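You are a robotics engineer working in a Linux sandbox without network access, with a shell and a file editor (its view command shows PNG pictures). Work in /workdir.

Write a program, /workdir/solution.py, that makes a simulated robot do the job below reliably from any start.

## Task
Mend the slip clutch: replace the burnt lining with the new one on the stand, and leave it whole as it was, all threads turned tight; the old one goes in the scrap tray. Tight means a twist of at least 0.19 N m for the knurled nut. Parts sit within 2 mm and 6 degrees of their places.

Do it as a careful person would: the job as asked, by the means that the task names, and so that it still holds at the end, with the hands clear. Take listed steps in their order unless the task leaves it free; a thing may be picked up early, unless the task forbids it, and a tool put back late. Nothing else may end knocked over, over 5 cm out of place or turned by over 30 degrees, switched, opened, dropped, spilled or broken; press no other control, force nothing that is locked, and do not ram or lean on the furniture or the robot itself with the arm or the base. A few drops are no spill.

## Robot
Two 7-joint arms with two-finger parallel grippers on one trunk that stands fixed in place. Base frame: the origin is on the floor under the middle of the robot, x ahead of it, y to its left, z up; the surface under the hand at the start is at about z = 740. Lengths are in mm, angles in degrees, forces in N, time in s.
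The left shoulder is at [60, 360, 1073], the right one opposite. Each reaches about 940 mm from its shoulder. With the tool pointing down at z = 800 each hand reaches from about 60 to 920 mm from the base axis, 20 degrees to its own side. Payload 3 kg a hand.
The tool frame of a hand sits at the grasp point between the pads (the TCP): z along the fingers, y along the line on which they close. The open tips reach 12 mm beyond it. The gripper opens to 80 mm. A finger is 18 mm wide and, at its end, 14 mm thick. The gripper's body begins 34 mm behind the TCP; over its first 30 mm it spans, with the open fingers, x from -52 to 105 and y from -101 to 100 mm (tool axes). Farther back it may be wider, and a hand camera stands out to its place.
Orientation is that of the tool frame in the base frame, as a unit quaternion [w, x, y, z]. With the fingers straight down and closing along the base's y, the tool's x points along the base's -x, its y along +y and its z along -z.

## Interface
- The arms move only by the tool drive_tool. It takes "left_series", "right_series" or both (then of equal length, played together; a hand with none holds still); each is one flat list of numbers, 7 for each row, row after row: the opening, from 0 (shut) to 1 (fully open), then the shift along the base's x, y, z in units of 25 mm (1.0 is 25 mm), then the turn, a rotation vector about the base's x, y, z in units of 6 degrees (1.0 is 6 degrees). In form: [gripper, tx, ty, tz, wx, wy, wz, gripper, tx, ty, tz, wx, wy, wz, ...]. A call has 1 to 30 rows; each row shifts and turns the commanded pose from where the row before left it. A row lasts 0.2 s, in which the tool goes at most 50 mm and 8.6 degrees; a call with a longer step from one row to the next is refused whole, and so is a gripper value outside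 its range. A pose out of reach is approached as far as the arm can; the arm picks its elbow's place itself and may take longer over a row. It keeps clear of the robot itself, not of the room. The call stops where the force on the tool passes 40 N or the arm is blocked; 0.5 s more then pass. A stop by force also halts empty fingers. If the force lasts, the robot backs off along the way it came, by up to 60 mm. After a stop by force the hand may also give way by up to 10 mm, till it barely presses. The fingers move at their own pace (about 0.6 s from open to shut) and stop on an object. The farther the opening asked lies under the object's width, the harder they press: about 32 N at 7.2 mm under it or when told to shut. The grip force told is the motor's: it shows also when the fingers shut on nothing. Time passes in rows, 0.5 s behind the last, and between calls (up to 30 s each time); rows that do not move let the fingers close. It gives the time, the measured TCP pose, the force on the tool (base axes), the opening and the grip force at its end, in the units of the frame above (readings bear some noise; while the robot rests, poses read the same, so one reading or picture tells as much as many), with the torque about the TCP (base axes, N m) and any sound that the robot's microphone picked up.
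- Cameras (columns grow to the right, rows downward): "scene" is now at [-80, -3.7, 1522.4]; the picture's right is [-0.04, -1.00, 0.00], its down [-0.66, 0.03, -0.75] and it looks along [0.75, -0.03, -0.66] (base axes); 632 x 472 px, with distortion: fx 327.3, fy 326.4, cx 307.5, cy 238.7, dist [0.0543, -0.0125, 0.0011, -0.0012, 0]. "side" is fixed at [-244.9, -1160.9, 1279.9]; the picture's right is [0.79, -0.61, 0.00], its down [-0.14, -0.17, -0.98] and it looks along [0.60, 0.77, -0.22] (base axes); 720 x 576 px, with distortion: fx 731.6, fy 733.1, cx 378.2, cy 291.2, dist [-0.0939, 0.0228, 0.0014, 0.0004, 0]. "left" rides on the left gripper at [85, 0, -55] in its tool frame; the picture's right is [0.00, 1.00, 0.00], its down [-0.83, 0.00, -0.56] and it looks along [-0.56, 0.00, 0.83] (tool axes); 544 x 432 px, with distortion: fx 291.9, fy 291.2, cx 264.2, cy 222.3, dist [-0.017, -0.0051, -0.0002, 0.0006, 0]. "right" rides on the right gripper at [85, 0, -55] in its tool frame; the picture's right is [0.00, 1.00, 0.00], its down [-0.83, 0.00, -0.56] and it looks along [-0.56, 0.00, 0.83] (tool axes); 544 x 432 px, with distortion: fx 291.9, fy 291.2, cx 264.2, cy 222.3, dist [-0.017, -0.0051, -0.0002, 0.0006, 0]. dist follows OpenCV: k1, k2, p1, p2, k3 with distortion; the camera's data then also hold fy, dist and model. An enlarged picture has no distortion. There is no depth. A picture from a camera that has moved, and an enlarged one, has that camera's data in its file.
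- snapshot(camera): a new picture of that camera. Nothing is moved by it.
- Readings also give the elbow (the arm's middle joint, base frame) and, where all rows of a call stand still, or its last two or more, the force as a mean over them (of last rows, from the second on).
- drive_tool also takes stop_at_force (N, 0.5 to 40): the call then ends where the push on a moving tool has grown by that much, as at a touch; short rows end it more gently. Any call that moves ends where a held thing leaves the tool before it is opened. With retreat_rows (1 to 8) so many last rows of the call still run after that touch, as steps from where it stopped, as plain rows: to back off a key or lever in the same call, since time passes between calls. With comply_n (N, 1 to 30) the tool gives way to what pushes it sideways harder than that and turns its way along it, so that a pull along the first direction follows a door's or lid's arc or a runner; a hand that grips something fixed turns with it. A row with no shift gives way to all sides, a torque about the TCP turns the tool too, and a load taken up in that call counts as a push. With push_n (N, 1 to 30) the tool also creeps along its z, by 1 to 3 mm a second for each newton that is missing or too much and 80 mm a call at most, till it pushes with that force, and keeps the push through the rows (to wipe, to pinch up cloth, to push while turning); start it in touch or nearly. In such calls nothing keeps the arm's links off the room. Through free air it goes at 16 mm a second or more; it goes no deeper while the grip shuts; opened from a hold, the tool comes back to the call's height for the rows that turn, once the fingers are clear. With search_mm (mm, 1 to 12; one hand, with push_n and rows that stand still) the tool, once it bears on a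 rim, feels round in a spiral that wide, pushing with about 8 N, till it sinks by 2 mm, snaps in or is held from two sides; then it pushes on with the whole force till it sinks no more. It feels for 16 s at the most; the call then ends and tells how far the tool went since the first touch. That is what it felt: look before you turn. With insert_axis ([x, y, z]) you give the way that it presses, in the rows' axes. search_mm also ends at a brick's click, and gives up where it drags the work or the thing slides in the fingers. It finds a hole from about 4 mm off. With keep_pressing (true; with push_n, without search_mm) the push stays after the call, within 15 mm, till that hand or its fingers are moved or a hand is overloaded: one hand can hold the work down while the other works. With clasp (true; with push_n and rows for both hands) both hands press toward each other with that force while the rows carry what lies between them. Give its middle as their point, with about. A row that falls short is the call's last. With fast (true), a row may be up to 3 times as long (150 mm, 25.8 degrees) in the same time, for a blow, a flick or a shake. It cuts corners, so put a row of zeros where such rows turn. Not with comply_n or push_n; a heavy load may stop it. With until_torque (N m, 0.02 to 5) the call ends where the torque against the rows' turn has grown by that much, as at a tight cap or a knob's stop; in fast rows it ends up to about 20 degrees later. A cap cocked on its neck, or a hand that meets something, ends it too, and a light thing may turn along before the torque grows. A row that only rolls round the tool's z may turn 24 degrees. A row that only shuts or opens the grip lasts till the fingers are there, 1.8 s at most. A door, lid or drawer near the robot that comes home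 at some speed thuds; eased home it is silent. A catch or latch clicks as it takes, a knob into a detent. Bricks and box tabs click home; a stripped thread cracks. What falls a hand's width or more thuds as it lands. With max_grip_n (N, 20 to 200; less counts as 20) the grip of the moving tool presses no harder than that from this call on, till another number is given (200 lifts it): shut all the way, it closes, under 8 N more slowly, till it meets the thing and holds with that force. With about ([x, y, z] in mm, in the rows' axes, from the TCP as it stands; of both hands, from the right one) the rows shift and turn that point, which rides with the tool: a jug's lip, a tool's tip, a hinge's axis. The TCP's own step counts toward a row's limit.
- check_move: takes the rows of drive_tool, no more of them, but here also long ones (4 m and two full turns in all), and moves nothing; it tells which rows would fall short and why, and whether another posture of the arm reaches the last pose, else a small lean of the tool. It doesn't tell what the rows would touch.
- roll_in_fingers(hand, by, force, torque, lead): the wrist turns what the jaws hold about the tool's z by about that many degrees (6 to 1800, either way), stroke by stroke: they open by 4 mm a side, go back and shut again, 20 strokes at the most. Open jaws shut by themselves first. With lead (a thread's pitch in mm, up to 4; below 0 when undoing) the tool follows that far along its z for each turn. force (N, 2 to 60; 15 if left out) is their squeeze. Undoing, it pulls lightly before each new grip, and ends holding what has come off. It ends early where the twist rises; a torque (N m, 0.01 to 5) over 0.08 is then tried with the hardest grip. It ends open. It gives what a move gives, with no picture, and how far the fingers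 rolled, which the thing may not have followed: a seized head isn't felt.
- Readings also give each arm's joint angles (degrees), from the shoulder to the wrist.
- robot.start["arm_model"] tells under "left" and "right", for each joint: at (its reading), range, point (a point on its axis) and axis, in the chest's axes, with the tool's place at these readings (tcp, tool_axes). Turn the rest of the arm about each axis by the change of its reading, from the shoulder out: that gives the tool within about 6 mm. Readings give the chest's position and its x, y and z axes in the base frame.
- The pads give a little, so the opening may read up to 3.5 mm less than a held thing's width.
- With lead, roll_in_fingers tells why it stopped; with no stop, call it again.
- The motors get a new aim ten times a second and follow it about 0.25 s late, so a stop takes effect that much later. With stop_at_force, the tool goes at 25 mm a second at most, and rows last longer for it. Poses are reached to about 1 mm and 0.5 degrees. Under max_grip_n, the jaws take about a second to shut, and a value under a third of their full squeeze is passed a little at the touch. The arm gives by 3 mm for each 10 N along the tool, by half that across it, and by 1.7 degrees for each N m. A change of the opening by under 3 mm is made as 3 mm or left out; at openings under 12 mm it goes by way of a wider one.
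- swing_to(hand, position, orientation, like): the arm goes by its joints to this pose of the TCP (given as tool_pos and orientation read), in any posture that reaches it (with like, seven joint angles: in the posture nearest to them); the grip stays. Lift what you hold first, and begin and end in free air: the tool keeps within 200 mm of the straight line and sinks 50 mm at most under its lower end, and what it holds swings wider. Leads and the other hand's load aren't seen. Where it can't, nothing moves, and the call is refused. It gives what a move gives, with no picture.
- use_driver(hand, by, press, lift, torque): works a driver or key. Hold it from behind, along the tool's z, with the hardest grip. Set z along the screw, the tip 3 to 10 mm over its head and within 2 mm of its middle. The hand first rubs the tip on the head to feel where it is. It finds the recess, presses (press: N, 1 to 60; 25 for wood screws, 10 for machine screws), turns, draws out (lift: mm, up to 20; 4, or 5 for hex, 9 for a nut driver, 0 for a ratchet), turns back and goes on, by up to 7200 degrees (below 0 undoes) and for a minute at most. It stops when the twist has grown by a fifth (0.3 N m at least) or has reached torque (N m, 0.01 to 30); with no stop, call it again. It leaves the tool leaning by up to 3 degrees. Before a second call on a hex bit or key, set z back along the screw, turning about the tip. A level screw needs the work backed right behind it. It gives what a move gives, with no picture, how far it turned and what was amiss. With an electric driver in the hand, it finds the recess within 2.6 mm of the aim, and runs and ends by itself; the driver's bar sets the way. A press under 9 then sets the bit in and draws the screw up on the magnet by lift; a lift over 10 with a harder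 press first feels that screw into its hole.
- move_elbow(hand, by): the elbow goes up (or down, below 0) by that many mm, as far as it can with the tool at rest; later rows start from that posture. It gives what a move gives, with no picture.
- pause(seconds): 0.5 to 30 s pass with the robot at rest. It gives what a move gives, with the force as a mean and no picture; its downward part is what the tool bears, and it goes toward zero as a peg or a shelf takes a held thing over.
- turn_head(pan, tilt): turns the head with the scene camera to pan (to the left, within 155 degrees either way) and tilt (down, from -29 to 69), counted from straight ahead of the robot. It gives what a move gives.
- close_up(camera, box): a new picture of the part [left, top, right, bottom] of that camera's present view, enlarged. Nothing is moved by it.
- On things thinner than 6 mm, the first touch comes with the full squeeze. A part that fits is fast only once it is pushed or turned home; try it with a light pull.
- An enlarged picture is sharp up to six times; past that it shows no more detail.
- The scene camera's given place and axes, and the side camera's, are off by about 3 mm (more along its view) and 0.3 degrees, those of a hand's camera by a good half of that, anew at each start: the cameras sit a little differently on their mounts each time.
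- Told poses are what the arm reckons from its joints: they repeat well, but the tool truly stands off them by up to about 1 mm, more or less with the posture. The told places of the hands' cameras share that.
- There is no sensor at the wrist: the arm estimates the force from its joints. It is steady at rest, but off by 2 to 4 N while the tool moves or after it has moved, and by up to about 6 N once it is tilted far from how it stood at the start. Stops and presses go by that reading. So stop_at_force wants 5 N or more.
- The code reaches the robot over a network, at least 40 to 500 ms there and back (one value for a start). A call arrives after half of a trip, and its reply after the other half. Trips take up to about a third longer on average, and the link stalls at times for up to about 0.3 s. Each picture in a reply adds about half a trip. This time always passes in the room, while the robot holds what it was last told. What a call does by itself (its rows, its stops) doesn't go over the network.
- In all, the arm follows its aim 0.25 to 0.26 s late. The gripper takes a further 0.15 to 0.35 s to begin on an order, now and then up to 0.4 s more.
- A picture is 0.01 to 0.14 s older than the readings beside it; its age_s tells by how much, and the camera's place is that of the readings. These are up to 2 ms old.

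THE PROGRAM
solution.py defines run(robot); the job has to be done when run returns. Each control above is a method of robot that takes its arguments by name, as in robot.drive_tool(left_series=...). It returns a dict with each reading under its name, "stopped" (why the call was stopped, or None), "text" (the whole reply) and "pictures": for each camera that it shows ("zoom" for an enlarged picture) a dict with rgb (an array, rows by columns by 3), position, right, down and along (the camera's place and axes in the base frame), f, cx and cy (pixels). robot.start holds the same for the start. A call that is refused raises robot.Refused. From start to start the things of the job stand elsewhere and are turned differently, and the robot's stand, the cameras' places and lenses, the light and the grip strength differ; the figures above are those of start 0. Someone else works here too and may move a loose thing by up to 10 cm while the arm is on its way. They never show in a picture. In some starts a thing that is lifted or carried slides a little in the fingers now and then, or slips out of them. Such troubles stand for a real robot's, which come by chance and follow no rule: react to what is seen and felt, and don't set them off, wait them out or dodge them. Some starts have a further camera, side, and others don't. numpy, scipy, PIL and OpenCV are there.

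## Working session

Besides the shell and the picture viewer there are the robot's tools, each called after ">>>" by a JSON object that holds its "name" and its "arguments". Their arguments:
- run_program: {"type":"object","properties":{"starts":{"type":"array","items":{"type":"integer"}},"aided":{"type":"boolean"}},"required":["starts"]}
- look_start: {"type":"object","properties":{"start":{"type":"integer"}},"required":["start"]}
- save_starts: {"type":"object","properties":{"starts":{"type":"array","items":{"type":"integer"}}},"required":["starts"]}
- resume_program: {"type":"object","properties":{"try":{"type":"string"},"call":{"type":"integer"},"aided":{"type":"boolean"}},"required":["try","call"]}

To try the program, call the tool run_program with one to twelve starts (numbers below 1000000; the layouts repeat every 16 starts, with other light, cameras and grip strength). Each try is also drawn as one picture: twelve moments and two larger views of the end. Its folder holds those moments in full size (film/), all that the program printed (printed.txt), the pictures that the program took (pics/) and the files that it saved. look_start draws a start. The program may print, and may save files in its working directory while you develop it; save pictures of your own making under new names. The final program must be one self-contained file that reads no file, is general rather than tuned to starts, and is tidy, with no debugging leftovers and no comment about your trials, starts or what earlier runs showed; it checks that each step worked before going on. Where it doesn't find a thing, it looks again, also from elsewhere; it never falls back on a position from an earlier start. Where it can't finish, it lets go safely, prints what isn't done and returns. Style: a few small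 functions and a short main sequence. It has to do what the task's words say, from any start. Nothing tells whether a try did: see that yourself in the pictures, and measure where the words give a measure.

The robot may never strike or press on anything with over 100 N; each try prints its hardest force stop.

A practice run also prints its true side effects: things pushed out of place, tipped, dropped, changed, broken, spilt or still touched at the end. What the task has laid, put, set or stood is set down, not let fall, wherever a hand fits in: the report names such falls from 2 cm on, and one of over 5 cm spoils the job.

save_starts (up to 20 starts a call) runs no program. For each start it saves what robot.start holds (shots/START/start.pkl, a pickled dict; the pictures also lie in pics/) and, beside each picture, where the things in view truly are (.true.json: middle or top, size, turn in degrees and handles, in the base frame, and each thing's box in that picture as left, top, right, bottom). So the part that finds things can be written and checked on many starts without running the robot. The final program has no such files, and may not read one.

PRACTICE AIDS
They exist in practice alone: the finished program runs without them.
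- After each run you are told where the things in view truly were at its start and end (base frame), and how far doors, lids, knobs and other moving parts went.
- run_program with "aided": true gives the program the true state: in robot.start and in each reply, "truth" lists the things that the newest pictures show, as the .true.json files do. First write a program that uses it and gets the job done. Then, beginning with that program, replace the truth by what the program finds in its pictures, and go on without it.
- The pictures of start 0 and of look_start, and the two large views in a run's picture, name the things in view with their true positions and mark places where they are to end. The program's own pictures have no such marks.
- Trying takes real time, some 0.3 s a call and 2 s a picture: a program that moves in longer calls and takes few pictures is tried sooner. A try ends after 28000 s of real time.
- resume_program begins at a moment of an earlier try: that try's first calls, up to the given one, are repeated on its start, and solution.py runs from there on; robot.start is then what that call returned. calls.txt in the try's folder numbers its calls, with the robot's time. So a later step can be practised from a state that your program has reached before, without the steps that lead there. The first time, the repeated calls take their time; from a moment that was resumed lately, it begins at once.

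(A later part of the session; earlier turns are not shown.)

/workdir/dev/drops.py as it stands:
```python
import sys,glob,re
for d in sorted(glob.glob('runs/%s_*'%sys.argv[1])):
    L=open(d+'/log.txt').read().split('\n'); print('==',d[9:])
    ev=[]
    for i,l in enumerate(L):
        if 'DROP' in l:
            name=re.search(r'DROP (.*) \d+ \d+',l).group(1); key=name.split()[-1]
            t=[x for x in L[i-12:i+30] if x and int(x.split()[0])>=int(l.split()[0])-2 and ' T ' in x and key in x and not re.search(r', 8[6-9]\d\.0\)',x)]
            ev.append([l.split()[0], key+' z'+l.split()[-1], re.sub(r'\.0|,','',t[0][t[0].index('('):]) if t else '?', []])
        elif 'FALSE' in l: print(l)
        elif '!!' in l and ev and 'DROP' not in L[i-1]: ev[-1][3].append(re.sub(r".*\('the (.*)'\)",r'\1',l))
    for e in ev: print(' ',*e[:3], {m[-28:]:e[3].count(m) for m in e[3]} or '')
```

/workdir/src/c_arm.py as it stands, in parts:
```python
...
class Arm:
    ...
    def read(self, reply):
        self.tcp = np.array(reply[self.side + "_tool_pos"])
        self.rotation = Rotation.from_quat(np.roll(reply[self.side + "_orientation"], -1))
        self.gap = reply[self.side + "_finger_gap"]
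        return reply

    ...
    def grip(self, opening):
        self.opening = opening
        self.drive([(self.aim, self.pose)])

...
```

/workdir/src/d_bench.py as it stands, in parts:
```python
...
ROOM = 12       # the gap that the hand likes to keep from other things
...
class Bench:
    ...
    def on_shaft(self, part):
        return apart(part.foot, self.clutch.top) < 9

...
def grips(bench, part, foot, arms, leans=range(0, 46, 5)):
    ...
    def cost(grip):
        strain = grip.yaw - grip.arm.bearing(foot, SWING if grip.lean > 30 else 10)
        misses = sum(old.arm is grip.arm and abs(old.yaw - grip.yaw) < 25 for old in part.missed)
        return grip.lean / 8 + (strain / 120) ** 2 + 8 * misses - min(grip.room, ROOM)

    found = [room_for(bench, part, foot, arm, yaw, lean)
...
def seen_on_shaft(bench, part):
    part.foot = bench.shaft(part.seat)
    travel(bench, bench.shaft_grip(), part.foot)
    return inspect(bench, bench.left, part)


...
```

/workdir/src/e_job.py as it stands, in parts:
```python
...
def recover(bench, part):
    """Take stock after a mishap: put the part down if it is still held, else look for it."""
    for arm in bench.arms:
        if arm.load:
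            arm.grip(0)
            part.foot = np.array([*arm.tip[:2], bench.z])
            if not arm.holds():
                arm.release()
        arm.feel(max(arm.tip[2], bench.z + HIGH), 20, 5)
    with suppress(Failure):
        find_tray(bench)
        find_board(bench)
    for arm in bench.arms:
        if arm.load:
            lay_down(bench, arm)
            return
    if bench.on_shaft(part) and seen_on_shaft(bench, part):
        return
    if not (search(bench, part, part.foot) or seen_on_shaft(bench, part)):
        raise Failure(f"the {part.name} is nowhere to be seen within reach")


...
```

```bash
cd /workdir && cat src/a_shapes.py src/c_arm.py; cat build.sh; cat dev/x_drop.py; ls dev; python3 dev/drops.py 022 | head -50
```

```text
"""Mend the slip clutch: strip it down to the burnt lining, swap that, and build it up again.

The left hand works on the clutch. The shaft is longer than the fingers, so the hand leans by
45 degrees there, with its camera on top, and holds each ring by the corners of its pads.
The right hand serves the stand and the scrap tray. Lengths are in mm, angles in degrees.
"""
from contextlib import suppress
from dataclasses import dataclass
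from functools import cache
from itertools import product

import cv2
import numpy as np
from scipy.ndimage import binary_closing, binary_fill_holes
from scipy.spatial.transform import Rotation

UP = np.array([0.0, 0.0, 1.0])
LEVEL = Rotation.identity()
BENCH = 740.0


# ---------------------------------------------------------------- shapes

def turn(axis, angle):
    return Rotation.from_euler(axis, angle, degrees=True)


def wrap(angle, period):
    return (angle + period / 2) % period - period / 2


def apart(a, b):
    return np.linalg.norm((a - b)[..., :2], axis=-1)


def contour(radius, z=0.0, count=112):
    """Points and outward normals, side by side, of the level curve radius(angle)."""
    def points(a):
        return np.c_[radius(a) * np.cos(a), radius(a) * np.sin(a), np.full(count, z)]
    angles = (np.arange(count) + 0.5) * 2 * np.pi / count
    normals = np.cross(points(angles + 1e-3) - points(angles - 1e-3), UP)
    return np.c_[points(angles), normals / np.linalg.norm(normals, axis=1, keepdims=True)]


def circle(radius, z=0.0, flats=np.inf, count=56):
    return contour(lambda a: np.minimum(radius, flats / abs(np.cos(a))), z, count)


def oblong(depth, width):
    return contour(lambda a: np.minimum(depth / abs(np.cos(a)), width / abs(np.sin(a))) / 2)


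def teeth(a):
    off_tip = abs(wrap(np.degrees(a) - 90, 360 / 14))
    return np.interp(off_tip, [0, 1.7, 5, 7, 10, 13], [29.75, 29.75, 26.8, 25.7, 24.85, 24.65])


@dataclass(eq=False)
class Shape:
    """A thing's size and the edges that show from above, measured from the middle of its top."""
    width: float
    height: float
    edges: np.ndarray
    period: float = 0.0     # the turn after which it looks the same; 0 if it is round


BORE = np.r_[circle(11.95), circle(11.1, -0.85)]
KEYED_BORE = np.r_[circle(12.3, 0, 9.72), circle(11.3, -1, 8.7)]
NUT = Shape(37, 16, np.r_[circle(18.47, count=112), circle(7.1)])
WASHER = Shape(39, 6, np.r_[circle(19.6, count=112), KEYED_BORE], 180)
SPRING = Shape(31.5, 24, np.r_[circle(15.68, -1, count=112), circle(11.55, -1, count=112)])
PLATE = Shape(50, 8, np.r_[circle(25.15, count=112), KEYED_BORE], 180)
LINING = Shape(47, 6, np.r_[circle(23.72, count=112), BORE])
SPROCKET = Shape(60, 8, np.r_[contour(teeth, count=168), BORE], 360 / 14)
STUD = Shape(12, 14, np.r_[circle(4.95), circle(5.85, -1)])
BASE_SIZE, BOARD_SIZE, TRAY_SIZE = (80, 110), (160, 230), (120, 160)
TRAY = Shape(200, 40, oblong(*TRAY_SIZE), 180)


# ---------------------------------------------------------------- arms

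CAMERA_MOUNT = np.array([85.0, 0.0, -55.0])
PLAY = 11       # how much wider than a part the fingers open


class Failure(Exception):
    """The job cannot go on."""


class Mishap(Failure):
    """A step went wrong, but may be tried again."""


def hand_pose(yaw, lean):
    """Fingers down and camera on the far side, then leant so that they point towards yaw."""
    return turn("z", yaw) * turn("y", -lean) * turn("x", 180)


def lean_of(rotation):
    return 5 * round(np.degrees(np.arccos(min(1.0, -rotation.apply(UP)[2]))) / 5)


def tip_offset(rotation):
    """From the TCP to the lowest spot of the pads: their end's middle, or a corner when leant."""
    return rotation.apply([9 * (1 - min(lean_of(rotation), 45) / 45) ** 2 - 9, 0, 12])


class Arm:
    """One arm with its hand and camera. Places are those of the fingertips."""

    def __init__(self, robot, side):
        self.robot, self.side = robot, side
        self.outward = 1 if side == "left" else -1
        self.shoulder = np.array([60, 360 * self.outward, 1073])
        self.read(robot.start)
        self.aim, self.pose, self.opening = self.tcp, self.rotation, self.gap
        self.load, self.grasp = None, None      # the part in the fingers, and how it was taken
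        self.lens = robot.start["pictures"][side]
        self.lens_axes = self.rotation.inv().as_matrix() @ View(self.lens).axes
        self.bias = self.tcp + self.rotation.apply(CAMERA_MOUNT) - self.lens["position"]
        self.error = camera_error(View(self.lens, self.bias), self.tcp, self.rotation, self.gap)

    def call(self, control, **options):
        try:
            return getattr(self.robot, control)(**options)
        except self.robot.Refused as refusal:
            raise Mishap(f"{control} was refused: {refusal}") from refusal

    def read(self, reply):
        self.tcp = np.array(reply[self.side + "_tool_pos"])
        self.rotation = Rotation.from_quat(np.roll(reply[self.side + "_orientation"], -1))
        self.gap = reply[self.side + "_finger_gap"]
        return reply

    @property
    def tip(self):
        return self.aim + tip_offset(self.pose)

    @property
    def yaw(self):
        x, y, _ = self.pose.apply([0, 1, 0])
        return self.unwound(np.degrees(np.arctan2(x, -y)), self.tip)

    def bearing(self, place, swing):
        """The yaw that lies outward by swing from the line from the shoulder to place."""
        x, y, _ = place - self.shoulder
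        return np.degrees(np.arctan2(y, x)) + self.outward * swing

    def unwound(self, yaw, place):
        """The same yaw, counted the way round that the wrist can turn."""
        middle = self.bearing(place, 130)
        return middle + wrap(yaw - middle, 360)

    def reaches(self, tip, pose):
        """Whether the wrist stays within the length of upper arm and forearm."""
        along = pose.apply(UP)
        flange = tip - tip_offset(pose) - 207 * along - self.shoulder
        return np.hypot(np.linalg.norm(np.cross(flange, along)) - 88, flange @ along) < 712

    def drive(self, path, **options):
        """Lead the TCP through these places and poses, one a row. True if it got all the way."""
        for first in range(0, len(path), 30):
            series, aim, pose = [], self.aim, self.pose
            for next_aim, next_pose in path[first:first + 30]:
                shift = np.round(next_aim - aim, 1)     # the robot counts in tenths
                spin = (next_pose * pose.inv()).as_rotvec(degrees=True)
                series += np.r_[np.clip(self.opening / 80, 0, 1), shift / 25, spin / 6].tolist()
                aim, pose = aim + shift, next_pose
            reply = self.read(self.call("drive_tool", **{self.side + "_series": series}, **options))
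            short = "out of reach" in reply["text"]
            self.aim = aim
            self.pose = self.rotation if short or "the measured one" in reply["text"] else pose
            if short or reply["stopped"]:
                self.aim = self.tcp
                return False
        return True

    def move(self, tip, yaw=None, lean=None, step=35.0, sway=0.0, **options):
        """Go straight there. With sway, circle ever less on the way, which undoes friction."""
        yaws = self.yaw, self.yaw if yaw is None else self.unwound(yaw, tip)
        leans = lean_of(self.pose), lean_of(self.pose) if lean is None else lean
        shift = tip - tip_offset(hand_pose(yaws[1], leans[1])) - self.aim
        rows = max(np.linalg.norm(shift) / step, np.hypot(np.ptp(yaws), np.ptp(leans)) / 7, sway * 19)
        path = []
        for row, share in enumerate(np.linspace(0, 1, int(rows) + 2)[1:]):
            aside = turn("z", 60 * row).apply([sway * (1 - share), 0, 0])
            pose = hand_pose(np.interp(share, (0, 1), yaws), np.interp(share, (0, 1), leans))
            path.append((self.aim + share * shift + aside, pose))
        return self.drive(path, **options)

    def level(self, z, step=25.0, **options):
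        return self.move(np.array([*self.tip[:2], z]), step=step, **options)

    def feel(self, z, force=8, step=1.5, sway=0.0):
        """Go to height z unless something is met on the way. True if something was."""
        return not self.level(z, step, sway=sway, stop_at_force=force)

    def grip(self, opening):
        self.opening = opening
        self.drive([(self.aim, self.pose)])

    def holds(self):
        return self.load is not None and abs(self.gap - self.load.shape.width) < 4

    def release(self):
        self.grip(self.load.shape.width + PLAY)
        self.load = None

    def roll(self, **options):
        """Turn what lies between the fingers, stroke by stroke. True if that ended early."""
        reply = self.read(self.call("roll_in_fingers", hand=self.side, **options))
        self.aim, self.pose, self.opening = self.tcp, self.rotation, self.gap
        return bool(reply["stopped"])

    def look(self, point=None, reach=0.0):
        """A picture from the hand: the whole view, or enlarged to what is within reach of point."""
        if point is None:
            picture = self.call("snapshot", camera=self.side)["pictures"][self.side]
        else:
            whole = View(self.lens)
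            whole.eye = self.tcp + self.rotation.apply(CAMERA_MOUNT + self.error)
            whole.axes = self.rotation.as_matrix() @ self.lens_axes
            corners = whole.pixels(point + circle(reach)[:, :3])
            size = np.array(whole.rgb.shape[1::-1])
            low = np.clip(corners.min(0), 0, size - 60)
            box = np.r_[low, np.clip(corners.max(0), low + 60, size)].astype(int)
            picture = self.call("close_up", camera=self.side, box=box.tolist())["pictures"]["zoom"]
        view = View(picture, self.bias + self.rotation.apply(self.error))
        self.rotation = Rotation.from_matrix(view.axes @ self.lens_axes.T)
        self.tcp = view.eye - self.rotation.apply(CAMERA_MOUNT + self.error)
        return view
#!/bin/sh
cd /workdir; cat src/*.py > solution.py
[ "$1" = final ] || cat dev/debug.py $1 >> solution.py
python3 -c "import ast; ast.parse(open('solution.py').read())"; date

import random as _rnd
_rng = _rnd.Random()
_drive = Arm.drive
_P = dict(left=None, mean=1100)
def _dropdrive(self, path, **o):
    """drop at a hazard per mm of path"""
    if self.load and self.holds() and not o and len(path) > 1:
        pts = [self.aim] + [a for a, _ in path]
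        for k in range(len(path)):
            tip = pts[k + 1] + tip_offset(path[k][1])
            w = (3 if self.load.shape is SPRING else 1) * (1.6 if tip[2] > 830 else .6) * (apart(tip, _P['bench'].clutch.top) > 35)
            if _rng.random() < w * np.linalg.norm(pts[k + 1] - pts[k]) / _P['mean'] and k < 24:
                k += 1
                series, aim, pose = [], self.aim, self.pose
                rows = [(aim, pose)] * 2 + path[:k + 2]
                for i, (a, p) in enumerate(rows):
                    series += np.r_[(self.load.shape.width + 6) / 80 * (i >= k), np.round(a - aim, 1) / 25, (p * pose.inv()).as_rotvec(degrees=True) / 6].tolist(); aim, pose = a, p
                self.read(self.call('drive_tool', **{self.side + '_series': series})); self.aim, self.pose = self.tcp, pose
                self.call('pause', seconds=3)
                r = self.call('snapshot', camera='scene')
                _log('!! DROP', self.load.name, k, int(tip[2]))
                return False
    return _drive(self, path, **o)
Arm.drive = _dropdrive
_survey = survey
def survey(bench): _P['bench'] = bench; _survey(bench)
_run0 = _run
def _run(robot):
    _rng.seed(int(robot.start['left_tool_pos'][0] * 10) + int(robot.start['pictures']['left']['rgb'].sum())); _run0(robot)
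aided.py
base.py
cal.py
debug.py
drops.py
e1.py
e2.py
e3.py
e4.py
e5.py
e6.py
edit.py
idx.py
kin.py
mont.py
nut.sh
resume.py
seg.sh
src_v1
src_v2
sum.sh
tools.py
x_drop.py
x_nut.py
== start1
  59 nut z888 (695 173 748) -6 0 
  85 nut z888 (690 226 748) -4 0 
  113 nut z798 (762 467 763) -49 0 
  163 washer z791 (734 403 758) -77 0 
  210 spring z845 (675 80 752) 63 180 
  238 spring z890 (683 118 752) 58 180 
  266 spring z890 (690 235 752) 86 180 
  400 lining z881 ? {'t lining is not where it was': 2}
  453 lining z881 ? 
  557 lining z859 (695 149 743) -89 0 
  609 plate z791 (694 444 759) -73 0 
  661 spring z800 ? 
  741 nut z798 (695 438 763) -26 0 
== start14
  101 spring z823 (693 97 752) -86 0 
== start2
  92 washer z836 (696 101 743) -90 0 
  120 washer z881 (696 100 743) -90 0 {'d washer is not where it was': 1}
  237 plate z881 (701 104 744) -90 0 
== start3
  59 nut z889 (694 364 763) 32 1 
  126 spring z891 (697 148 752) -91 0 
  241 lining z882 (573 325 764) 114 90 {'here to be seen within reach': 1}
== start4
  57 nut z888 (615 153 748) 167 180 
  124 spring z890 (697 144 756) -79 90 
  170 spring z865 (650 130 752) 110 0 
  198 spring z890 (651 130 752) 110 0 
  225 spring z793 (651 131 752) 110 0 {'spring is not where it was': 1}
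  290 plate z791 (696 271 759) -83 2 
  337 lining z836 (696 151 743) -89 0 
== start5
  59 nut z887 (695 212 763) 34 0 
  148 plate z835 (695 50 744) -90 0 
```

```bash
cd /workdir && cat dev/debug.py dev/seg.sh dev/sum.sh; ls -d */ ; ls -d tries/022* runs/022* 2>/dev/null | head; cat src/b_vision.py
```

```text
# ======== debug wrapper
import traceback as _tb, time as _time
np.set_printoptions(precision=1, suppress=True, linewidth=250)
_LOG = open('log.txt', 'w'); _S = dict(n=0, clock=0, depth=0, pic=0, truth={})
def _log(*a): print(f"{_S['n']:3d} {_S['clock']:4.0f}" + ' ' * _S['depth'], *a, file=_LOG, flush=True)
def _fmt(v):
    if isinstance(v, Part): return v.name
    if isinstance(v, Arm): return v.side
    if isinstance(v, Grip): return f'{v.arm.side}({v.yaw:.0f},{v.lean:.0f}) room {v.room:.0f}'
    if isinstance(v, Sighting): return f'<{np.array2string(v.top, precision=2)} yaw {v.yaw:.1f} s {v.score:.2f} lean {v.tilt.as_rotvec(degrees=True)[:2]}>'
    if isinstance(v, Rotation): return f'({np.degrees(np.arctan2(*(v.apply([0,1,0])[:2]*[1,-1]))):.0f},{lean_of(v):.0f})'
    if isinstance(v, tuple): return ' '.join(map(_fmt, v))
    if isinstance(v, float): return f'{v:.1f}'
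    if isinstance(v, (np.ndarray, bool, np.bool_, int, str)): return str(v) if np.size(v) < 5 else ''
    return ''
def _trace(name, before=True):
    f = globals().get(name)
    if f is None: return
    def g(*a, **k):
        if before: _log(name.upper(), _fmt(a))
        _S['depth'] += 1
        try: r = f(*a, **k)
        except Exception as e:
            if not getattr(e, 'told', 0): _log('!!', repr(e)); e.told = 1
            raise
        finally: _S['depth'] -= 1
        if r is not None: _log(name, '->', _fmt(r))
        return r
    g.__name__ = name; globals()[name] = g
for _n in 'carry survey gauge unscrew park scrap mount screw_on search pick put tighten let_go fetch set_nut stand_up flip strip recover'.split(): _trace(_n)
for _n in 'find_patch inspect meeting_place line_up touch_nut'.split(): _trace(_n, False)
_refine, _match = View.refine, View.match
def _r(self, shape, *a, **k):
    r = _refine(self, shape, *a, **k); _log('refine', shape.width, _fmt(r), 'rough %.2f' % a[0].score); return r
def _m(self, shape, near, reach, cell=0.4, *a, **k):
    r = _match(self, shape, near, reach, cell, *a, **k)
    if cell > .9: _log('match', shape.width, _fmt(r))
    return r
View.refine, View.match = _r, _m
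_rc = right_colour
def right_colour(bench, view, part, seen):
    if part.shape is LINING and seen.score > .55: _log('colour', part.name, np.median(view.colours(seen.top + circle(18)[None, :, :3])[0], axis=0), '%.2f' % seen.score)
    return _rc(bench, view, part, seen)
class _Robot:
    def __init__(s, r): s.r = r; s.start = r.start; s.Refused = r.Refused
    def __getattr__(s, name):
        def f(**k):
            _S['n'] += 1
            r = getattr(s.r, name)(**k); _S['clock'] = r.get('clock', _S['clock'])
            if 'clock' in r:
                h = k.get('hand') or ('left' if 'left_series' in k else 'right')
                R = Rotation.from_quat(np.roll(r[h + '_orientation'], -1))
                ex = [l[:150] for l in r['text'].split('\n') if not l.startswith(('left_', 'right_', 'chest', 'head pan', 'clock', 'left joints', 'right joints')) and 'as much as was asked' not in l and 'stops so far' not in l]
                _log('.', h[0], r[h + '_tool_pos'] + tip_offset(R), _fmt(R), 'gap', r[h + '_finger_gap'], 'f', r[h + '_ft_force'], np.round(r[h + '_joint angles']).astype(int), 'STOP' * bool(r['stopped']))
                if ex: _log('>>', ex)
            else: _log('pic', name, k.get('camera'))
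            for t in r.get('truth', []):
                if 'centre' in t:
                    key = (t['name'], tuple(t['centre']), t['yaw'], t['tilt'])
                    if key not in _S['truth']: _S['truth'][key] = 1; _log('T', *key)
            return r
        return f
_run = run
def run(robot):
    t = _time.process_time(); w = _Robot(robot)
    try: _run(w)
    except Exception as e:
        _log('CRASH', _tb.format_exc()); print('crash', repr(e))
        w.pause(seconds=2)
        for c in ('left', 'right', 'scene'): w.snapshot(camera=c)
    _log('END cpu', _time.process_time() - t)
#!/bin/sh
# seg.sh RUN FROM TO
awk -v a=$2 -v b=$3 '$1>=a && $1<=b' runs/$1/log.txt | grep -v " pic \|inspect -> True\|find_patch\|match 200" | sed 's/  */ /g; s/\[ /[/g; s/ \]/]/g; s/, / /g; s/\[[-0-9 ]*\] *\(STOP\)\?$/\1/; s/^ *\([0-9]*\) [0-9]* /\1 /' | cut -c1-${4:-125}
#!/bin/sh
# mishaps of each run
for d in runs/$1_*; do echo "== $d"; grep '!!\|>> .*\(sound\|reach\|block\|left the\|slid\|slip\)' $d/log.txt | cut -c1-${2:-130} | sed 's/  */ /g' | head -${3:-12}; done
dev/
pics/
runs/
shots/
src/
start0/
runs/022_start1
runs/022_start14
runs/022_start2
runs/022_start3
runs/022_start4
runs/022_start5


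# ---------------------------------------------------------------- seeing

@dataclass
class Sighting:
    """Where the middle of a thing's top is, how it is turned, and how well its edges matched."""
    top: np.ndarray
    yaw: float
    score: float
    tilt: Rotation = LEVEL


class View:
    """One picture and the camera that took it."""

    def __init__(self, picture, shift=0.0):
        self.picture = picture
        self.eye = picture["position"] + shift
        self.axes = np.c_[picture["right"], picture["down"], picture["along"]]
        self.rgb = cv2.GaussianBlur(picture["rgb"].astype(np.float32), (0, 0), 0.7)

    def pixels(self, points):
        camera = self.picture
        x, y, z = np.moveaxis((points - self.eye) @ self.axes, -1, 0)
        x, y = x / np.maximum(z, 1), y / np.maximum(z, 1)
        k1, k2, p1, p2, k3 = camera.get("dist", np.zeros(5))
        r2 = np.minimum(x * x + y * y, 3)
        gain = 1 + k1 * r2 + k2 * r2 ** 2 + k3 * r2 ** 3
        u = x * gain + 2 * p1 * x * y + p2 * (r2 + 2 * x * x)
        v = y * gain + 2 * p2 * x * y + p1 * (r2 + 2 * y * y)
        return np.stack([camera["f"] * u + camera["cx"],
                         camera.get("fy", camera["f"]) * v + camera["cy"]], -1)

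    def colours(self, grid):
        return cv2.remap(self.rgb, self.pixels(grid).astype(np.float32), None, cv2.INTER_LINEAR)

    def plan(self, middle, reach, cell):
        """A level grid of points around middle, and the colours seen there."""
        steps = np.arange(-round(reach / cell), round(reach / cell) + 1) * cell
        x, y = np.meshgrid(steps, steps, indexing="ij")
        grid = middle + np.stack([x, y, 0 * x], -1)
        return grid, self.colours(grid)

    def grain(self, middle, reach, cell):
        """The same grid, and across which way edges run there, as a vector of the doubled angle."""
        grid, rgb = self.plan(middle, reach, cell)
        gx, gy = np.gradient(cv2.GaussianBlur(np.sqrt(rgb), (0, 0), 0.9), axis=(0, 1))
        field = np.dstack([(gx * gx - gy * gy).sum(2), (2 * gx * gy).sum(2)])
        return grid, field / ((gx * gx + gy * gy).sum(2, keepdims=True) + 0.02)

    def match(self, shape, near, reach, cell=0.4, allowed=None, tilt=LEVEL):
        """The best place for the shape's edges, level with near and within reach of it."""
        half = int(shape.width * 0.65 / cell)
        grid, field = self.grain(near, reach + half * cell, cell)
        grid = grid[half:-half, half:-half]
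        weight = 1.0 if allowed is None else allowed(grid)
        flatten = np.eye(3) - np.outer(near - self.eye, UP) / (near - self.eye)[2]
        best = Sighting(near, 0.0, -1.0)
        for yaw in np.linspace(-0.5, 0.5, 36, endpoint=False) * shape.period if shape.period else [0]:
            shadow = (flatten @ (tilt * turn("z", yaw)).as_matrix())[:2]
            cells = np.clip(np.rint(shadow @ shape.edges[:, :3].T / cell).astype(int), -half, half)
            normal = np.arctan2(*shadow @ np.cross(shape.edges[:, 3:], UP).T)
            stencil = np.zeros((2 * half + 1, 2 * half + 1, 2), np.float32)
            np.add.at(stencil, tuple(cells + half), np.c_[np.cos(2 * normal), -np.sin(2 * normal)])
            scores = cv2.matchTemplate(field, stencil, cv2.TM_CCORR) * weight / len(normal)
            if scores.max() > best.score:
                best = Sighting(grid.reshape(-1, 3)[scores.argmax()], yaw, scores.max(), tilt)
        return best

    def patches(self, hue, level, size, trim=2):
        """Sightings of the oblong areas of one hue below the camera that have about this size
        (depth, width), leaving out whatever is narrower than trim."""
        grid, rgb = self.plan(np.array([*self.eye[:2], level]), 400, 2.0)
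        hues, saturation, value = cv2.cvtColor(rgb / 255, cv2.COLOR_RGB2HSV).T
        for palest in (0.25, 0.16):
            mask = (abs(wrap(hues - hue, 360)) < 22) & (saturation > palest) & (value > 0.08)
            mask = binary_fill_holes(binary_closing(mask, np.ones((7, 7)))).astype(np.uint8, "C")
            mask = cv2.morphologyEx(mask, cv2.MORPH_OPEN, np.ones((trim // 2, trim // 2)))
            for outline in cv2.findContours(mask, cv2.RETR_EXTERNAL, cv2.CHAIN_APPROX_SIMPLE)[0]:
                middle, sides, angle = cv2.minAreaRect(outline)
                top = grid[0, 0] + 2.0 * np.array([*middle, 0])
                if np.allclose(np.sort(sides) * 2.0, size, 0.15, 2) and apart(top, self.eye) < 170:
                    yield Sighting(top, wrap(angle + 90 * (sides[0] > sides[1]), 180), 1.0)

    def edge_offsets(self, points, normals, window):
        """How far along each normal the nearest clear edge lies, and how clear it is (0 to 1)."""
        steps = np.linspace(-window, window, 41)
        strip = np.sqrt(self.colours(points[:, None] + steps[:, None] * normals[:, None]))
        slope = np.linalg.norm(np.gradient(strip, steps, axis=1), axis=2)
        slope = cv2.GaussianBlur(slope, (9, 1), 1.5) * np.exp(-(steps / window) ** 2)
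        return steps[slope.argmax(1)], slope.max(1) / (slope.max(1) + 2.0)

    def refine(self, shape, seen, rise, lean=0.1):
        """Fit a sighting to the edges; rise and lean say how unsure its height and tilt are."""
        def tilt(q):
            return turn("xy", q[4:]) * seen.tilt

        def place(q):
            rotation = tilt(q) * turn("z", seen.yaw + q[3])
            return seen.top + q[:3] + rotation.apply(shape.edges[:, :3]), rotation.apply(shape.edges[:, 3:])

        prior = np.diag(0.4 / np.array([20, 20, rise, 20 if shape.period else 0.01, lean, lean]))
        q = np.zeros(6)
        for window in (1.5, 1.2, 0.9, 0.7, 0.5, 0.5, 0.5):
            points, normals = place(q)
            offsets, clear = self.edge_offsets(points, normals, window)
            rays, up = points - self.eye, seen.tilt.apply(UP)
            across = normals - np.outer((normals * rays).sum(1) / (rays @ up), up)
            effect = np.stack([((place(q + 0.01 * step)[0] - points) * across).sum(1) * 100
                               for step in np.eye(6)], 1)
            change = np.zeros(6)
            for _ in range(4):
                misses = offsets - effect @ change
                weights = clear / np.sqrt(1 + (3 * misses / window) ** 2)
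                change = np.linalg.lstsq(np.r_[effect * weights[:, None], prior],
                                         np.r_[offsets * weights, -prior @ q], rcond=None)[0]
            q += change
        score = np.mean((abs(misses) < 0.25) & (clear > 0.3))
        return Sighting(seen.top + q[:3], seen.yaw + q[3], score, tilt(q))


def best_of(sightings):
    return max(sightings, key=lambda seen: seen.score)


def sight(view, shape, near, reach, rises=(0,), lean=0.1, line=UP):
    """The best fit of a level shape around near, tried at several heights along a line."""
    rough = best_of(view.match(shape, near + line * rise / line[2], reach) for rise in rises)
    return view.refine(shape, rough, 3.0, lean)


def sight_askew(view, shape, seen):
    """Improve on a poor sighting by trying the shape tilted every way."""
    if seen.score > 0.75:
        return seen
    tilts = [Rotation.from_rotvec([x, y, 0], degrees=True) for x, y in product(range(-30, 31, 10), repeat=2)]
    tops = [seen.top + share * (view.eye - seen.top) for share in (-0.04, 0, 0.04, 0.08)]
    rough = best_of(view.match(shape, top, 8, 0.7, tilt=tilt) for top, tilt in product(tops, tilts))
    return best_of([seen, view.refine(shape, rough, 5.0, 10)])


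def camera_error(view, position, rotation, gap):
    """How far a hand camera is from its told place (tool axes), by the seams around the pads."""
    run = np.linspace(0, 1, 20)[:, None]
    seam = np.r_[[8.7, gap / 2 + 9.3, 7] + run * [0, 0, -10], [7, gap / 2 + 8.5, -4.9] + run * [-13, 0, 0]]
    metal = np.r_[seam + [0, 0.35, 0], (seam + [0, 0.35, 0]) * [1, -1, 1]]
    pad = np.r_[seam - [0, 0.35, 0], (seam - [0, 0.35, 0]) * [1, -1, 1]]
    error = np.zeros(3)
    for cell in (0.6, 0.08):
        trials = error + cell * np.array(list(product(range(-12, 13), repeat=3)))
        light, dark = (view.colours(position + (side - trials[:, None]) @ rotation.as_matrix().T).sum(2)
                       for side in (metal, pad))
        error = trials[((light - dark) / (light + dark + 30)).sum(1).argmax()]
    return error
```

```bash
cd /workdir; for s in 2 4 5 14; do echo == $s; grep -n "PICK\|PUT\|!!\|meeting" runs/022_start$s/log.txt | tail -8 | sed 's/  */ /g' | cut -c1-120; done; echo; grep "STOP" runs/022_start1/log.txt | grep -v "gap 4[0-9]\|gap 5[0-9]" | head -3; grep -n "40 N\|force limit\|passed" runs/022_start1/log.txt | head -5 | cut -c1-250
```

```text
== 2
736:406 1162 meeting_place -> [651.1 120. 739.8]
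737:406 1162 PUT right(29,0) room 34 [651.1 120. 739.8]
753:414 1176 PICK right(29,0) room 33 pressure plate
766:424 1201 meeting_place -> [651.1 120. 739.8]
767:424 1201 PUT right(29,0) room 34 [651.1 120. 739.8]
782:432 1216 PICK right(29,0) room 34 pressure plate
795:442 1241 meeting_place -> [651.1 120. 739.8]
796:442 1241 PUT right(29,0) room 34 [651.1 120. 739.8]
== 4
957:506 1126 meeting_place -> [650.6 149.8 739.3]
958:506 1126 PUT right(31,0) room 22 [650.6 149.8 739.3]
976:514 1138 PICK right(31,0) room 23 upper lining
991:524 1159 meeting_place -> [650.6 149.8 739.3]
992:524 1159 PUT right(31,0) room 22 [650.6 149.8 739.3]
1007:532 1172 PICK right(31,0) room 23 upper lining
1021:542 1193 meeting_place -> [650.6 149.8 739.3]
1022:542 1193 PUT right(31,0) room 22 [650.6 149.8 739.3]
== 5
581:317 843 meeting_place -> [650. 70. 738.8]
582:317 843 PUT right(26,0) room 31 [650. 70. 738.8]
601:325 857 PICK right(26,0) room 32 pressure plate
615:335 882 meeting_place -> [650. 70. 738.8]
616:335 882 PUT right(26,0) room 31 [650. 70. 738.8]
632:343 896 PICK right(26,0) room 31 pressure plate
646:353 921 meeting_place -> [650. 70. 738.8]
647:353 921 PUT right(26,0) room 31 [650. 70. 738.8]
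== 14
493:270 663 meeting_place -> [650.5 120.2 739.8]
494:270 663 PUT right(29,0) room 36 [650.5 120.2 739.8]
511:278 676 PICK right(29,0) room 36 spring
524:288 697 meeting_place -> [650.5 120.2 739.8]
525:288 697 PUT right(29,0) room 36 [650.5 120.2 739.8]
543:296 710 PICK right(29,0) room 36 spring
556:306 731 meeting_place -> [650.5 120.2 739.8]
557:306 731 PUT right(29,0) room 36 [650.5 120.2 739.8]

 17   32   . l [790.5 149.  864.7] (-0,0) gap 0.0 f [0.3, 3.0, 0.3] [   3   54   20   68  -19   62 -156] STOP
 24   45    . l [790.5 150.  864.9] (-0,0) gap 0.0 f [-0.4, 1.2, 0.1] [   2   54   21   68  -19   61 -156] STOP
 34  138    . l [790.7 149.4 869.6] (0,0) gap 0.0 f [-0.4, 1.2, -0.2] [  -2   55   28   68  -26   63 -152] STOP
242:131  393   >> ['stopped in row 27 (left hand): the force on the tool passed its limit at 40 N (the readings are from after the stop); the commanded pose is now the me']
```

```bash
cd /workdir && grep -n -A22 "^def park" dev/src_v2/e_job.py; grep -n -A16 "^def grips" dev/src_v2/d_bench.py; dev/seg.sh 022_start1 112 134 150
```

```text
171:def park(bench, part):
172-    """Take the part from wherever it is towards the place where it waits. True once it is there."""
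173-    on_shaft = bench.on_shaft(part)
174-    grip = bench.shaft_grip() if on_shaft else best_grip(bench, part, part.foot, bench.arms)
175-    if on_shaft and part is bench.nut:
176-        unscrew(bench)
177-    else:
178-        pick(bench, grip, part)
179-    return lay_down(bench, grip.arm)
180-
181-
182-def scrap(bench, part):
183-    """Bring the part a step nearer to the scrap tray. True once it lies in it."""
184-    if not bench.in_tray(part.foot):
185-        choice = grips(bench, part, part.foot, [bench.right], range(0, 16, 5))
186-        if bench.on_shaft(part) or not choice or choice[0].room < ROOM / 2:
187-            park(bench, part)
188-            return False
189-        pick(bench, choice[0], part)
190-        put(bench, Grip(bench.right, 0, choice[0].lean), bench.tray.top - 36 * UP)
191-    find_tray(bench)
192-    return bench.in_tray(part.foot)
193-
117:def grips(bench, part, foot, arms, leans=range(0, 46, 5)):
118-    """The grips that these arms can take on the part at foot, the roomiest and easiest first."""
119-    ranked = []
120-    for arm, lean in product(arms, leans):
121-        easiest = SWING if lean > 30 else 10
122-        for swing in range(25, 56, 5) if lean > 30 else range(-10, 56 if lean else 170, 10):
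123-            yaw = arm.bearing(foot, swing)
124-            if part.shape is SPROCKET:
125-                yaw += wrap(part.yaw - yaw, SPROCKET.period)
126-            grip = room_for(bench, part, foot, arm, yaw, lean)
127-            if grip.room >= 0:
128-                ranked.append((lean / 8 + abs(swing - easiest) / 100 - min(grip.room, ROOM), grip))
129-    return [grip for _, grip in sorted(ranked, key=lambda entry: entry[0])]
130-
131-
132-def best_grip(bench, part, *choice):
133-    for grip in grips(bench, part, *choice):
112 . r [599.9 -430.3 959.8] (-42,0) gap 80.0 f [-1.1 0.2 0.2] 
113 !! DROP knurled nut 5 798
113 !! Mishap('the knurled nut did not get over [805. 466.]')
113 RECOVER knurled nut
114 . l [804.5 466.2 798.6] (43,0) gap 0.0 f [-0.3 1.4 -0.8] 
115 . l [804.5 466.2 798.6] (43,0) gap 48.6 f [-0.3 1.5 -0.6] 
116 . l [804.8 466.3 880.1] (43,0) gap 48.6 f [-0.8 0.4 -1.0] 
117 . r [599.9 -430.4 959.9] (-42,0) gap 80.0 f [-1.1 0.3 0.6] 
118 . l [600.4 429.8 958.7] (42,0) gap 48.6 f [0.7 -0.9 0.3] 
119 . r [720.5 -130.1 970.2] (-6,30) gap 80.0 f [-2.6 0.1 -0.4] 
121 . r [600.5 -430. 960.2] (-42,0) gap 80.0 f [-0.4 1.8 -1.0] 
122 . l [719.7 330. 968.5] (23,30) gap 80.0 f [-1.0 2.2 -0.1] 
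123 SEARCH knurled nut [804.7 465.4 739.7]
124 . l [719.7 330. 968.6] (23,30) gap 80.0 f [-1.2 2.4 0.0] 
125 match 37 <[761.41 473.03 757.7] yaw 0.0 s 0.99 lean [0. 0.]>
125 match 37 <[761.41 468.03 769.7] yaw 0.0 s 0.98 lean [0. 0.]>
125 match 37 <[761.41 463.03 781.7] yaw 0.0 s 0.96 lean [0. 0.]>
126 refine 37 <[761.45 467.4 770.23] yaw 0.0 s 0.92 lean [-0.2 0.4]> rough 0.95
126 search -> True
126 PARK knurled nut
126 PICK left(19,0) room 36 knurled nut
127 . l [761.3 466.5 880.5] (19,0) gap 48.0 f [-0.3 0.1 -1.5] 
128 . l [761.5 466.7 794.3] (19,0) gap 48.0 f [-0.5 1.4 -0.2] 
129 refine 37 <[762.72 466.99 771.94] yaw -0.0 s 0.82 lean [0. -0.]> rough 0.79
130 . l [762.5 466.1 794.5] (19,0) gap 48.0 f [-2.1 1.5 0.6] 
131 . l [762.7 466.6 755.1] (19,0) gap 48.0 f [0.6 1.8 -0.2] STOP
131 >> ['stopped in row 27 (left hand): the force on the tool passed its limit at 40 N (the readings are from after the stop); the commanded pose is n
132 . l [763.1 466.9 761.8] (19,0) gap 48.0 f [-0.1 1.2 -1.0] 
133 . l [763.2 466.8 761.9] (19,0) gap 36.8 f [0.2 1.1 -0.6] 
134 . l [763.3 466.7 782.2] (19,0) gap 36.8 f [-1.0 0.7 -2.0] 
134 T knurled nut (762.0 467.0 783.0) -49.0 0
134 PUT left(43,0) room 12 [804.3 465. 754.7]
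134 CARRY left(43,0) room 12 [804.3 465. 754.7]
```

```bash
cd /workdir && dev/seg.sh 022_start4 134 172 110 | grep -v "match\|refine" | head -60
```

```text
134 SEARCH spring [694.8 149.7 739.3]
135 . l [720. 111.3 968.1] (5,30) gap 79.9 f [2.2 -0.8 2.2] 
137 search -> True
137 PARK spring
137 PICK left(194,0) room 10 spring
138 . l [696.6 145.6 880.7] (-165,0) gap 42.2 f [0.5 -1.5 1.2] 
139 . l [696.5 144.4 880.8] (-166,0) gap 42.2 f [-0.3 -0.3 0.9] 
140 . l [696.5 144.9 835.6] (-165,0) gap 42.2 f [2.5 1.1 3.7] 
141 . l [696.1 144.7 789.9] (-165,0) gap 42.2 f [2.1 0.0 4.0] 
142 . l [696.4 144.4 745.5] (-165,0) gap 42.2 f [0.6 -0.3 2.3] 
143 . l [696. 144.3 739.7] (-165,0) gap 42.2 f [0.8 -0.7 2.4] STOP
144 . l [696. 144.6 742.1] (-165,0) gap 42.2 f [2.7 -0.8 1.1] 
145 . l [696. 144.7 741.9] (-165,0) gap 30.7 f [2.7 -0.7 1.2] 
145 T clutch spring (697.0 145.0 756.0) -75.0 90
146 . l [696.7 145.4 762.1] (-165,0) gap 30.7 f [1.4 -0.3 -1.6] 
146 T clutch spring (698.0 146.0 776.0) -75.0 90
146 meeting_place -> [670.6 129.8 739.3]
146 PUT left(14,50) room 12 [670.6 129.8 739.3]
146 CARRY left(14,50) room 12 [670.6 129.8 739.3]
147 . l [696.5 145.1 799.1] (-166,0) gap 30.7 f [3.3 -1.1 0.0] 
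147 T clutch spring (697.0 146.0 813.0) -75.0 90
148 . l [696.7 145. 799.5] (-165,0) gap 30.7 f [2.9 -0.2 0.2] 
148 T clutch spring (697.0 146.0 814.0) -75.0 90
149 . l [695.7 145.3 890.7] (-166,0) gap 30.7 f [1.5 -0.4 0.0] 
149 T clutch spring (696.0 146.0 905.0) -75.0 90
150 . l [670.3 130.7 889.6] (14,0) gap 30.7 f [2.8 -0.7 0.9] 
150 T clutch spring (670.0 131.0 903.0) 105.0 90
151 . l [671. 130.3 890.7] (14,50) gap 30.7 f [0.9 -1.5 1.6] 
151 T clutch spring (667.0 130.0 906.0) 105.0 40
152 . l [670.7 130.4 766.2] (14,50) gap 30.7 f [2.0 -0.9 3.3] 
152 T clutch spring (667.0 129.0 782.0) 105.0 40
153 . l [670.9 130.6 743.6] (14,50) gap 30.7 f [1.8 -1.2 3.1] STOP
153 T clutch spring (667.0 130.0 759.0) 105.0 40
154 . l [671.1 130.8 744.5] (14,50) gap 30.7 f [2.8 -1.4 2.5] 
154 T clutch spring (667.0 130.0 760.0) 105.0 40
155 . l [671.1 130.8 744.5] (14,50) gap 42.9 f [2.8 -1.3 2.9] 
155 T clutch spring (650.0 126.0 752.0) 100.0 0
156 . l [670.8 130.4 788.] (14,50) gap 42.9 f [1.8 -1.9 0.0] 
157 park -> False
157 PARK spring
157 PICK left(-22,0) room 26 spring
158 . l [670.1 130.5 880.6] (14,50) gap 42.9 f [1.7 -0.9 1.2] 
159 . l [649.7 126.7 881.3] (-22,0) gap 42.9 f [1.6 -1.0 -0.6] 
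160 . l [650.5 126.8 786.9] (-22,0) gap 42.9 f [1.4 -0.1 2.7] 
162 . l [651.5 124.6 786.9] (-22,0) gap 42.9 f [0.4 0.3 2.7] 
163 . l [651.6 124.8 742.6] (-22,0) gap 42.9 f [-0.3 1.2 2.5] 
164 . l [651.5 124.7 740.5] (-22,0) gap 42.9 f [1.7 -1.3 3.2] 
165 . l [651.6 124.6 748.5] (-22,0) gap 42.9 f [1.9 -0.1 0.0] 
166 . l [651.5 124.5 748.4] (-22,0) gap 31.4 f [1.7 0.2 0.1] 
167 . l [651.3 125. 768.8] (-22,0) gap 31.4 f [0.3 -0.5 -2.1] 
167 T clutch spring (650.0 126.0 772.0) 100.0 0
167 PUT left(33,0) room 12 [802.8 340. 754.3]
167 CARRY left(33,0) room 12 [802.8 340. 754.3]
168 . l [651. 125.6 890.2] (-22,0) gap 37.4 f [1.0 -0.4 1.0] 
168 >> ['heard: thud']
168 T clutch spring (650.0 130.0 752.0) 110.0 0
169 . r [600.9 -429.1 959.3] (-42,0) gap 79.9 f [1.1 0.1 -0.7] 
170 !! DROP spring 4 865
170 !! Mishap('the spring did not get over [803. 340.]')
170 RECOVER spring
```

```bash
cd /workdir && cat dev/edit.py && python3 - <<'E'
import sys; sys.path.insert(0,'dev')
import re
p='src/d_bench.py'; s=open(p).read()
old="""        return grip.lean / 8 + (strain / 120) ** 2 + 8 * misses - min(grip.room, ROOM)
"""
new="""        detour = 1.5 * (grip.arm is bench.right)
        return grip.lean / 8 + (strain / 120) ** 2 + 8 * misses + detour - min(grip.room, ROOM)
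"""
assert old in s; open(p,'w').write(s.replace(old,new))
p='src/e_job.py'; s=open(p).read()
old="    if bench.on_shaft(part) and seen_on_shaft(bench, part):\n"
new="    if bench.on_shaft(part) and len(part.missed) < 2 and seen_on_shaft(bench, part):\n"
assert old in s; open(p,'w').write(s.replace(old,new))
E
./build.sh; awk 'length>100 {print FILENAME": "FNR": "length}' src/*.py
```

```text
def edit(p, *pairs):
    s=open(p).read()
    for a,b in pairs:
        assert a in s, a
        s=s.replace(a,b)
    open(p,'w').write(s)
def between(path, a, b, new):
    s=open(path).read(); i=s.index(a); j=s.index(b,i) if b else len(s)
    open(path,'w').write(s[:i]+new+s[j:])
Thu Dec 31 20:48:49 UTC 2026
src/b_vision.py: 60: 102
src/b_vision.py: 101: 108
src/b_vision.py: 137: 109
src/b_vision.py: 146: 107
src/b_vision.py: 152: 104
src/c_arm.py: 106: 102
src/d_bench.py: 45: 102
src/d_bench.py: 101: 107
src/d_bench.py: 161: 101
src/d_bench.py: 193: 106
src/d_bench.py: 198: 103
src/d_bench.py: 296: 101
src/d_bench.py: 309: 110
src/e_job.py: 69: 104
```

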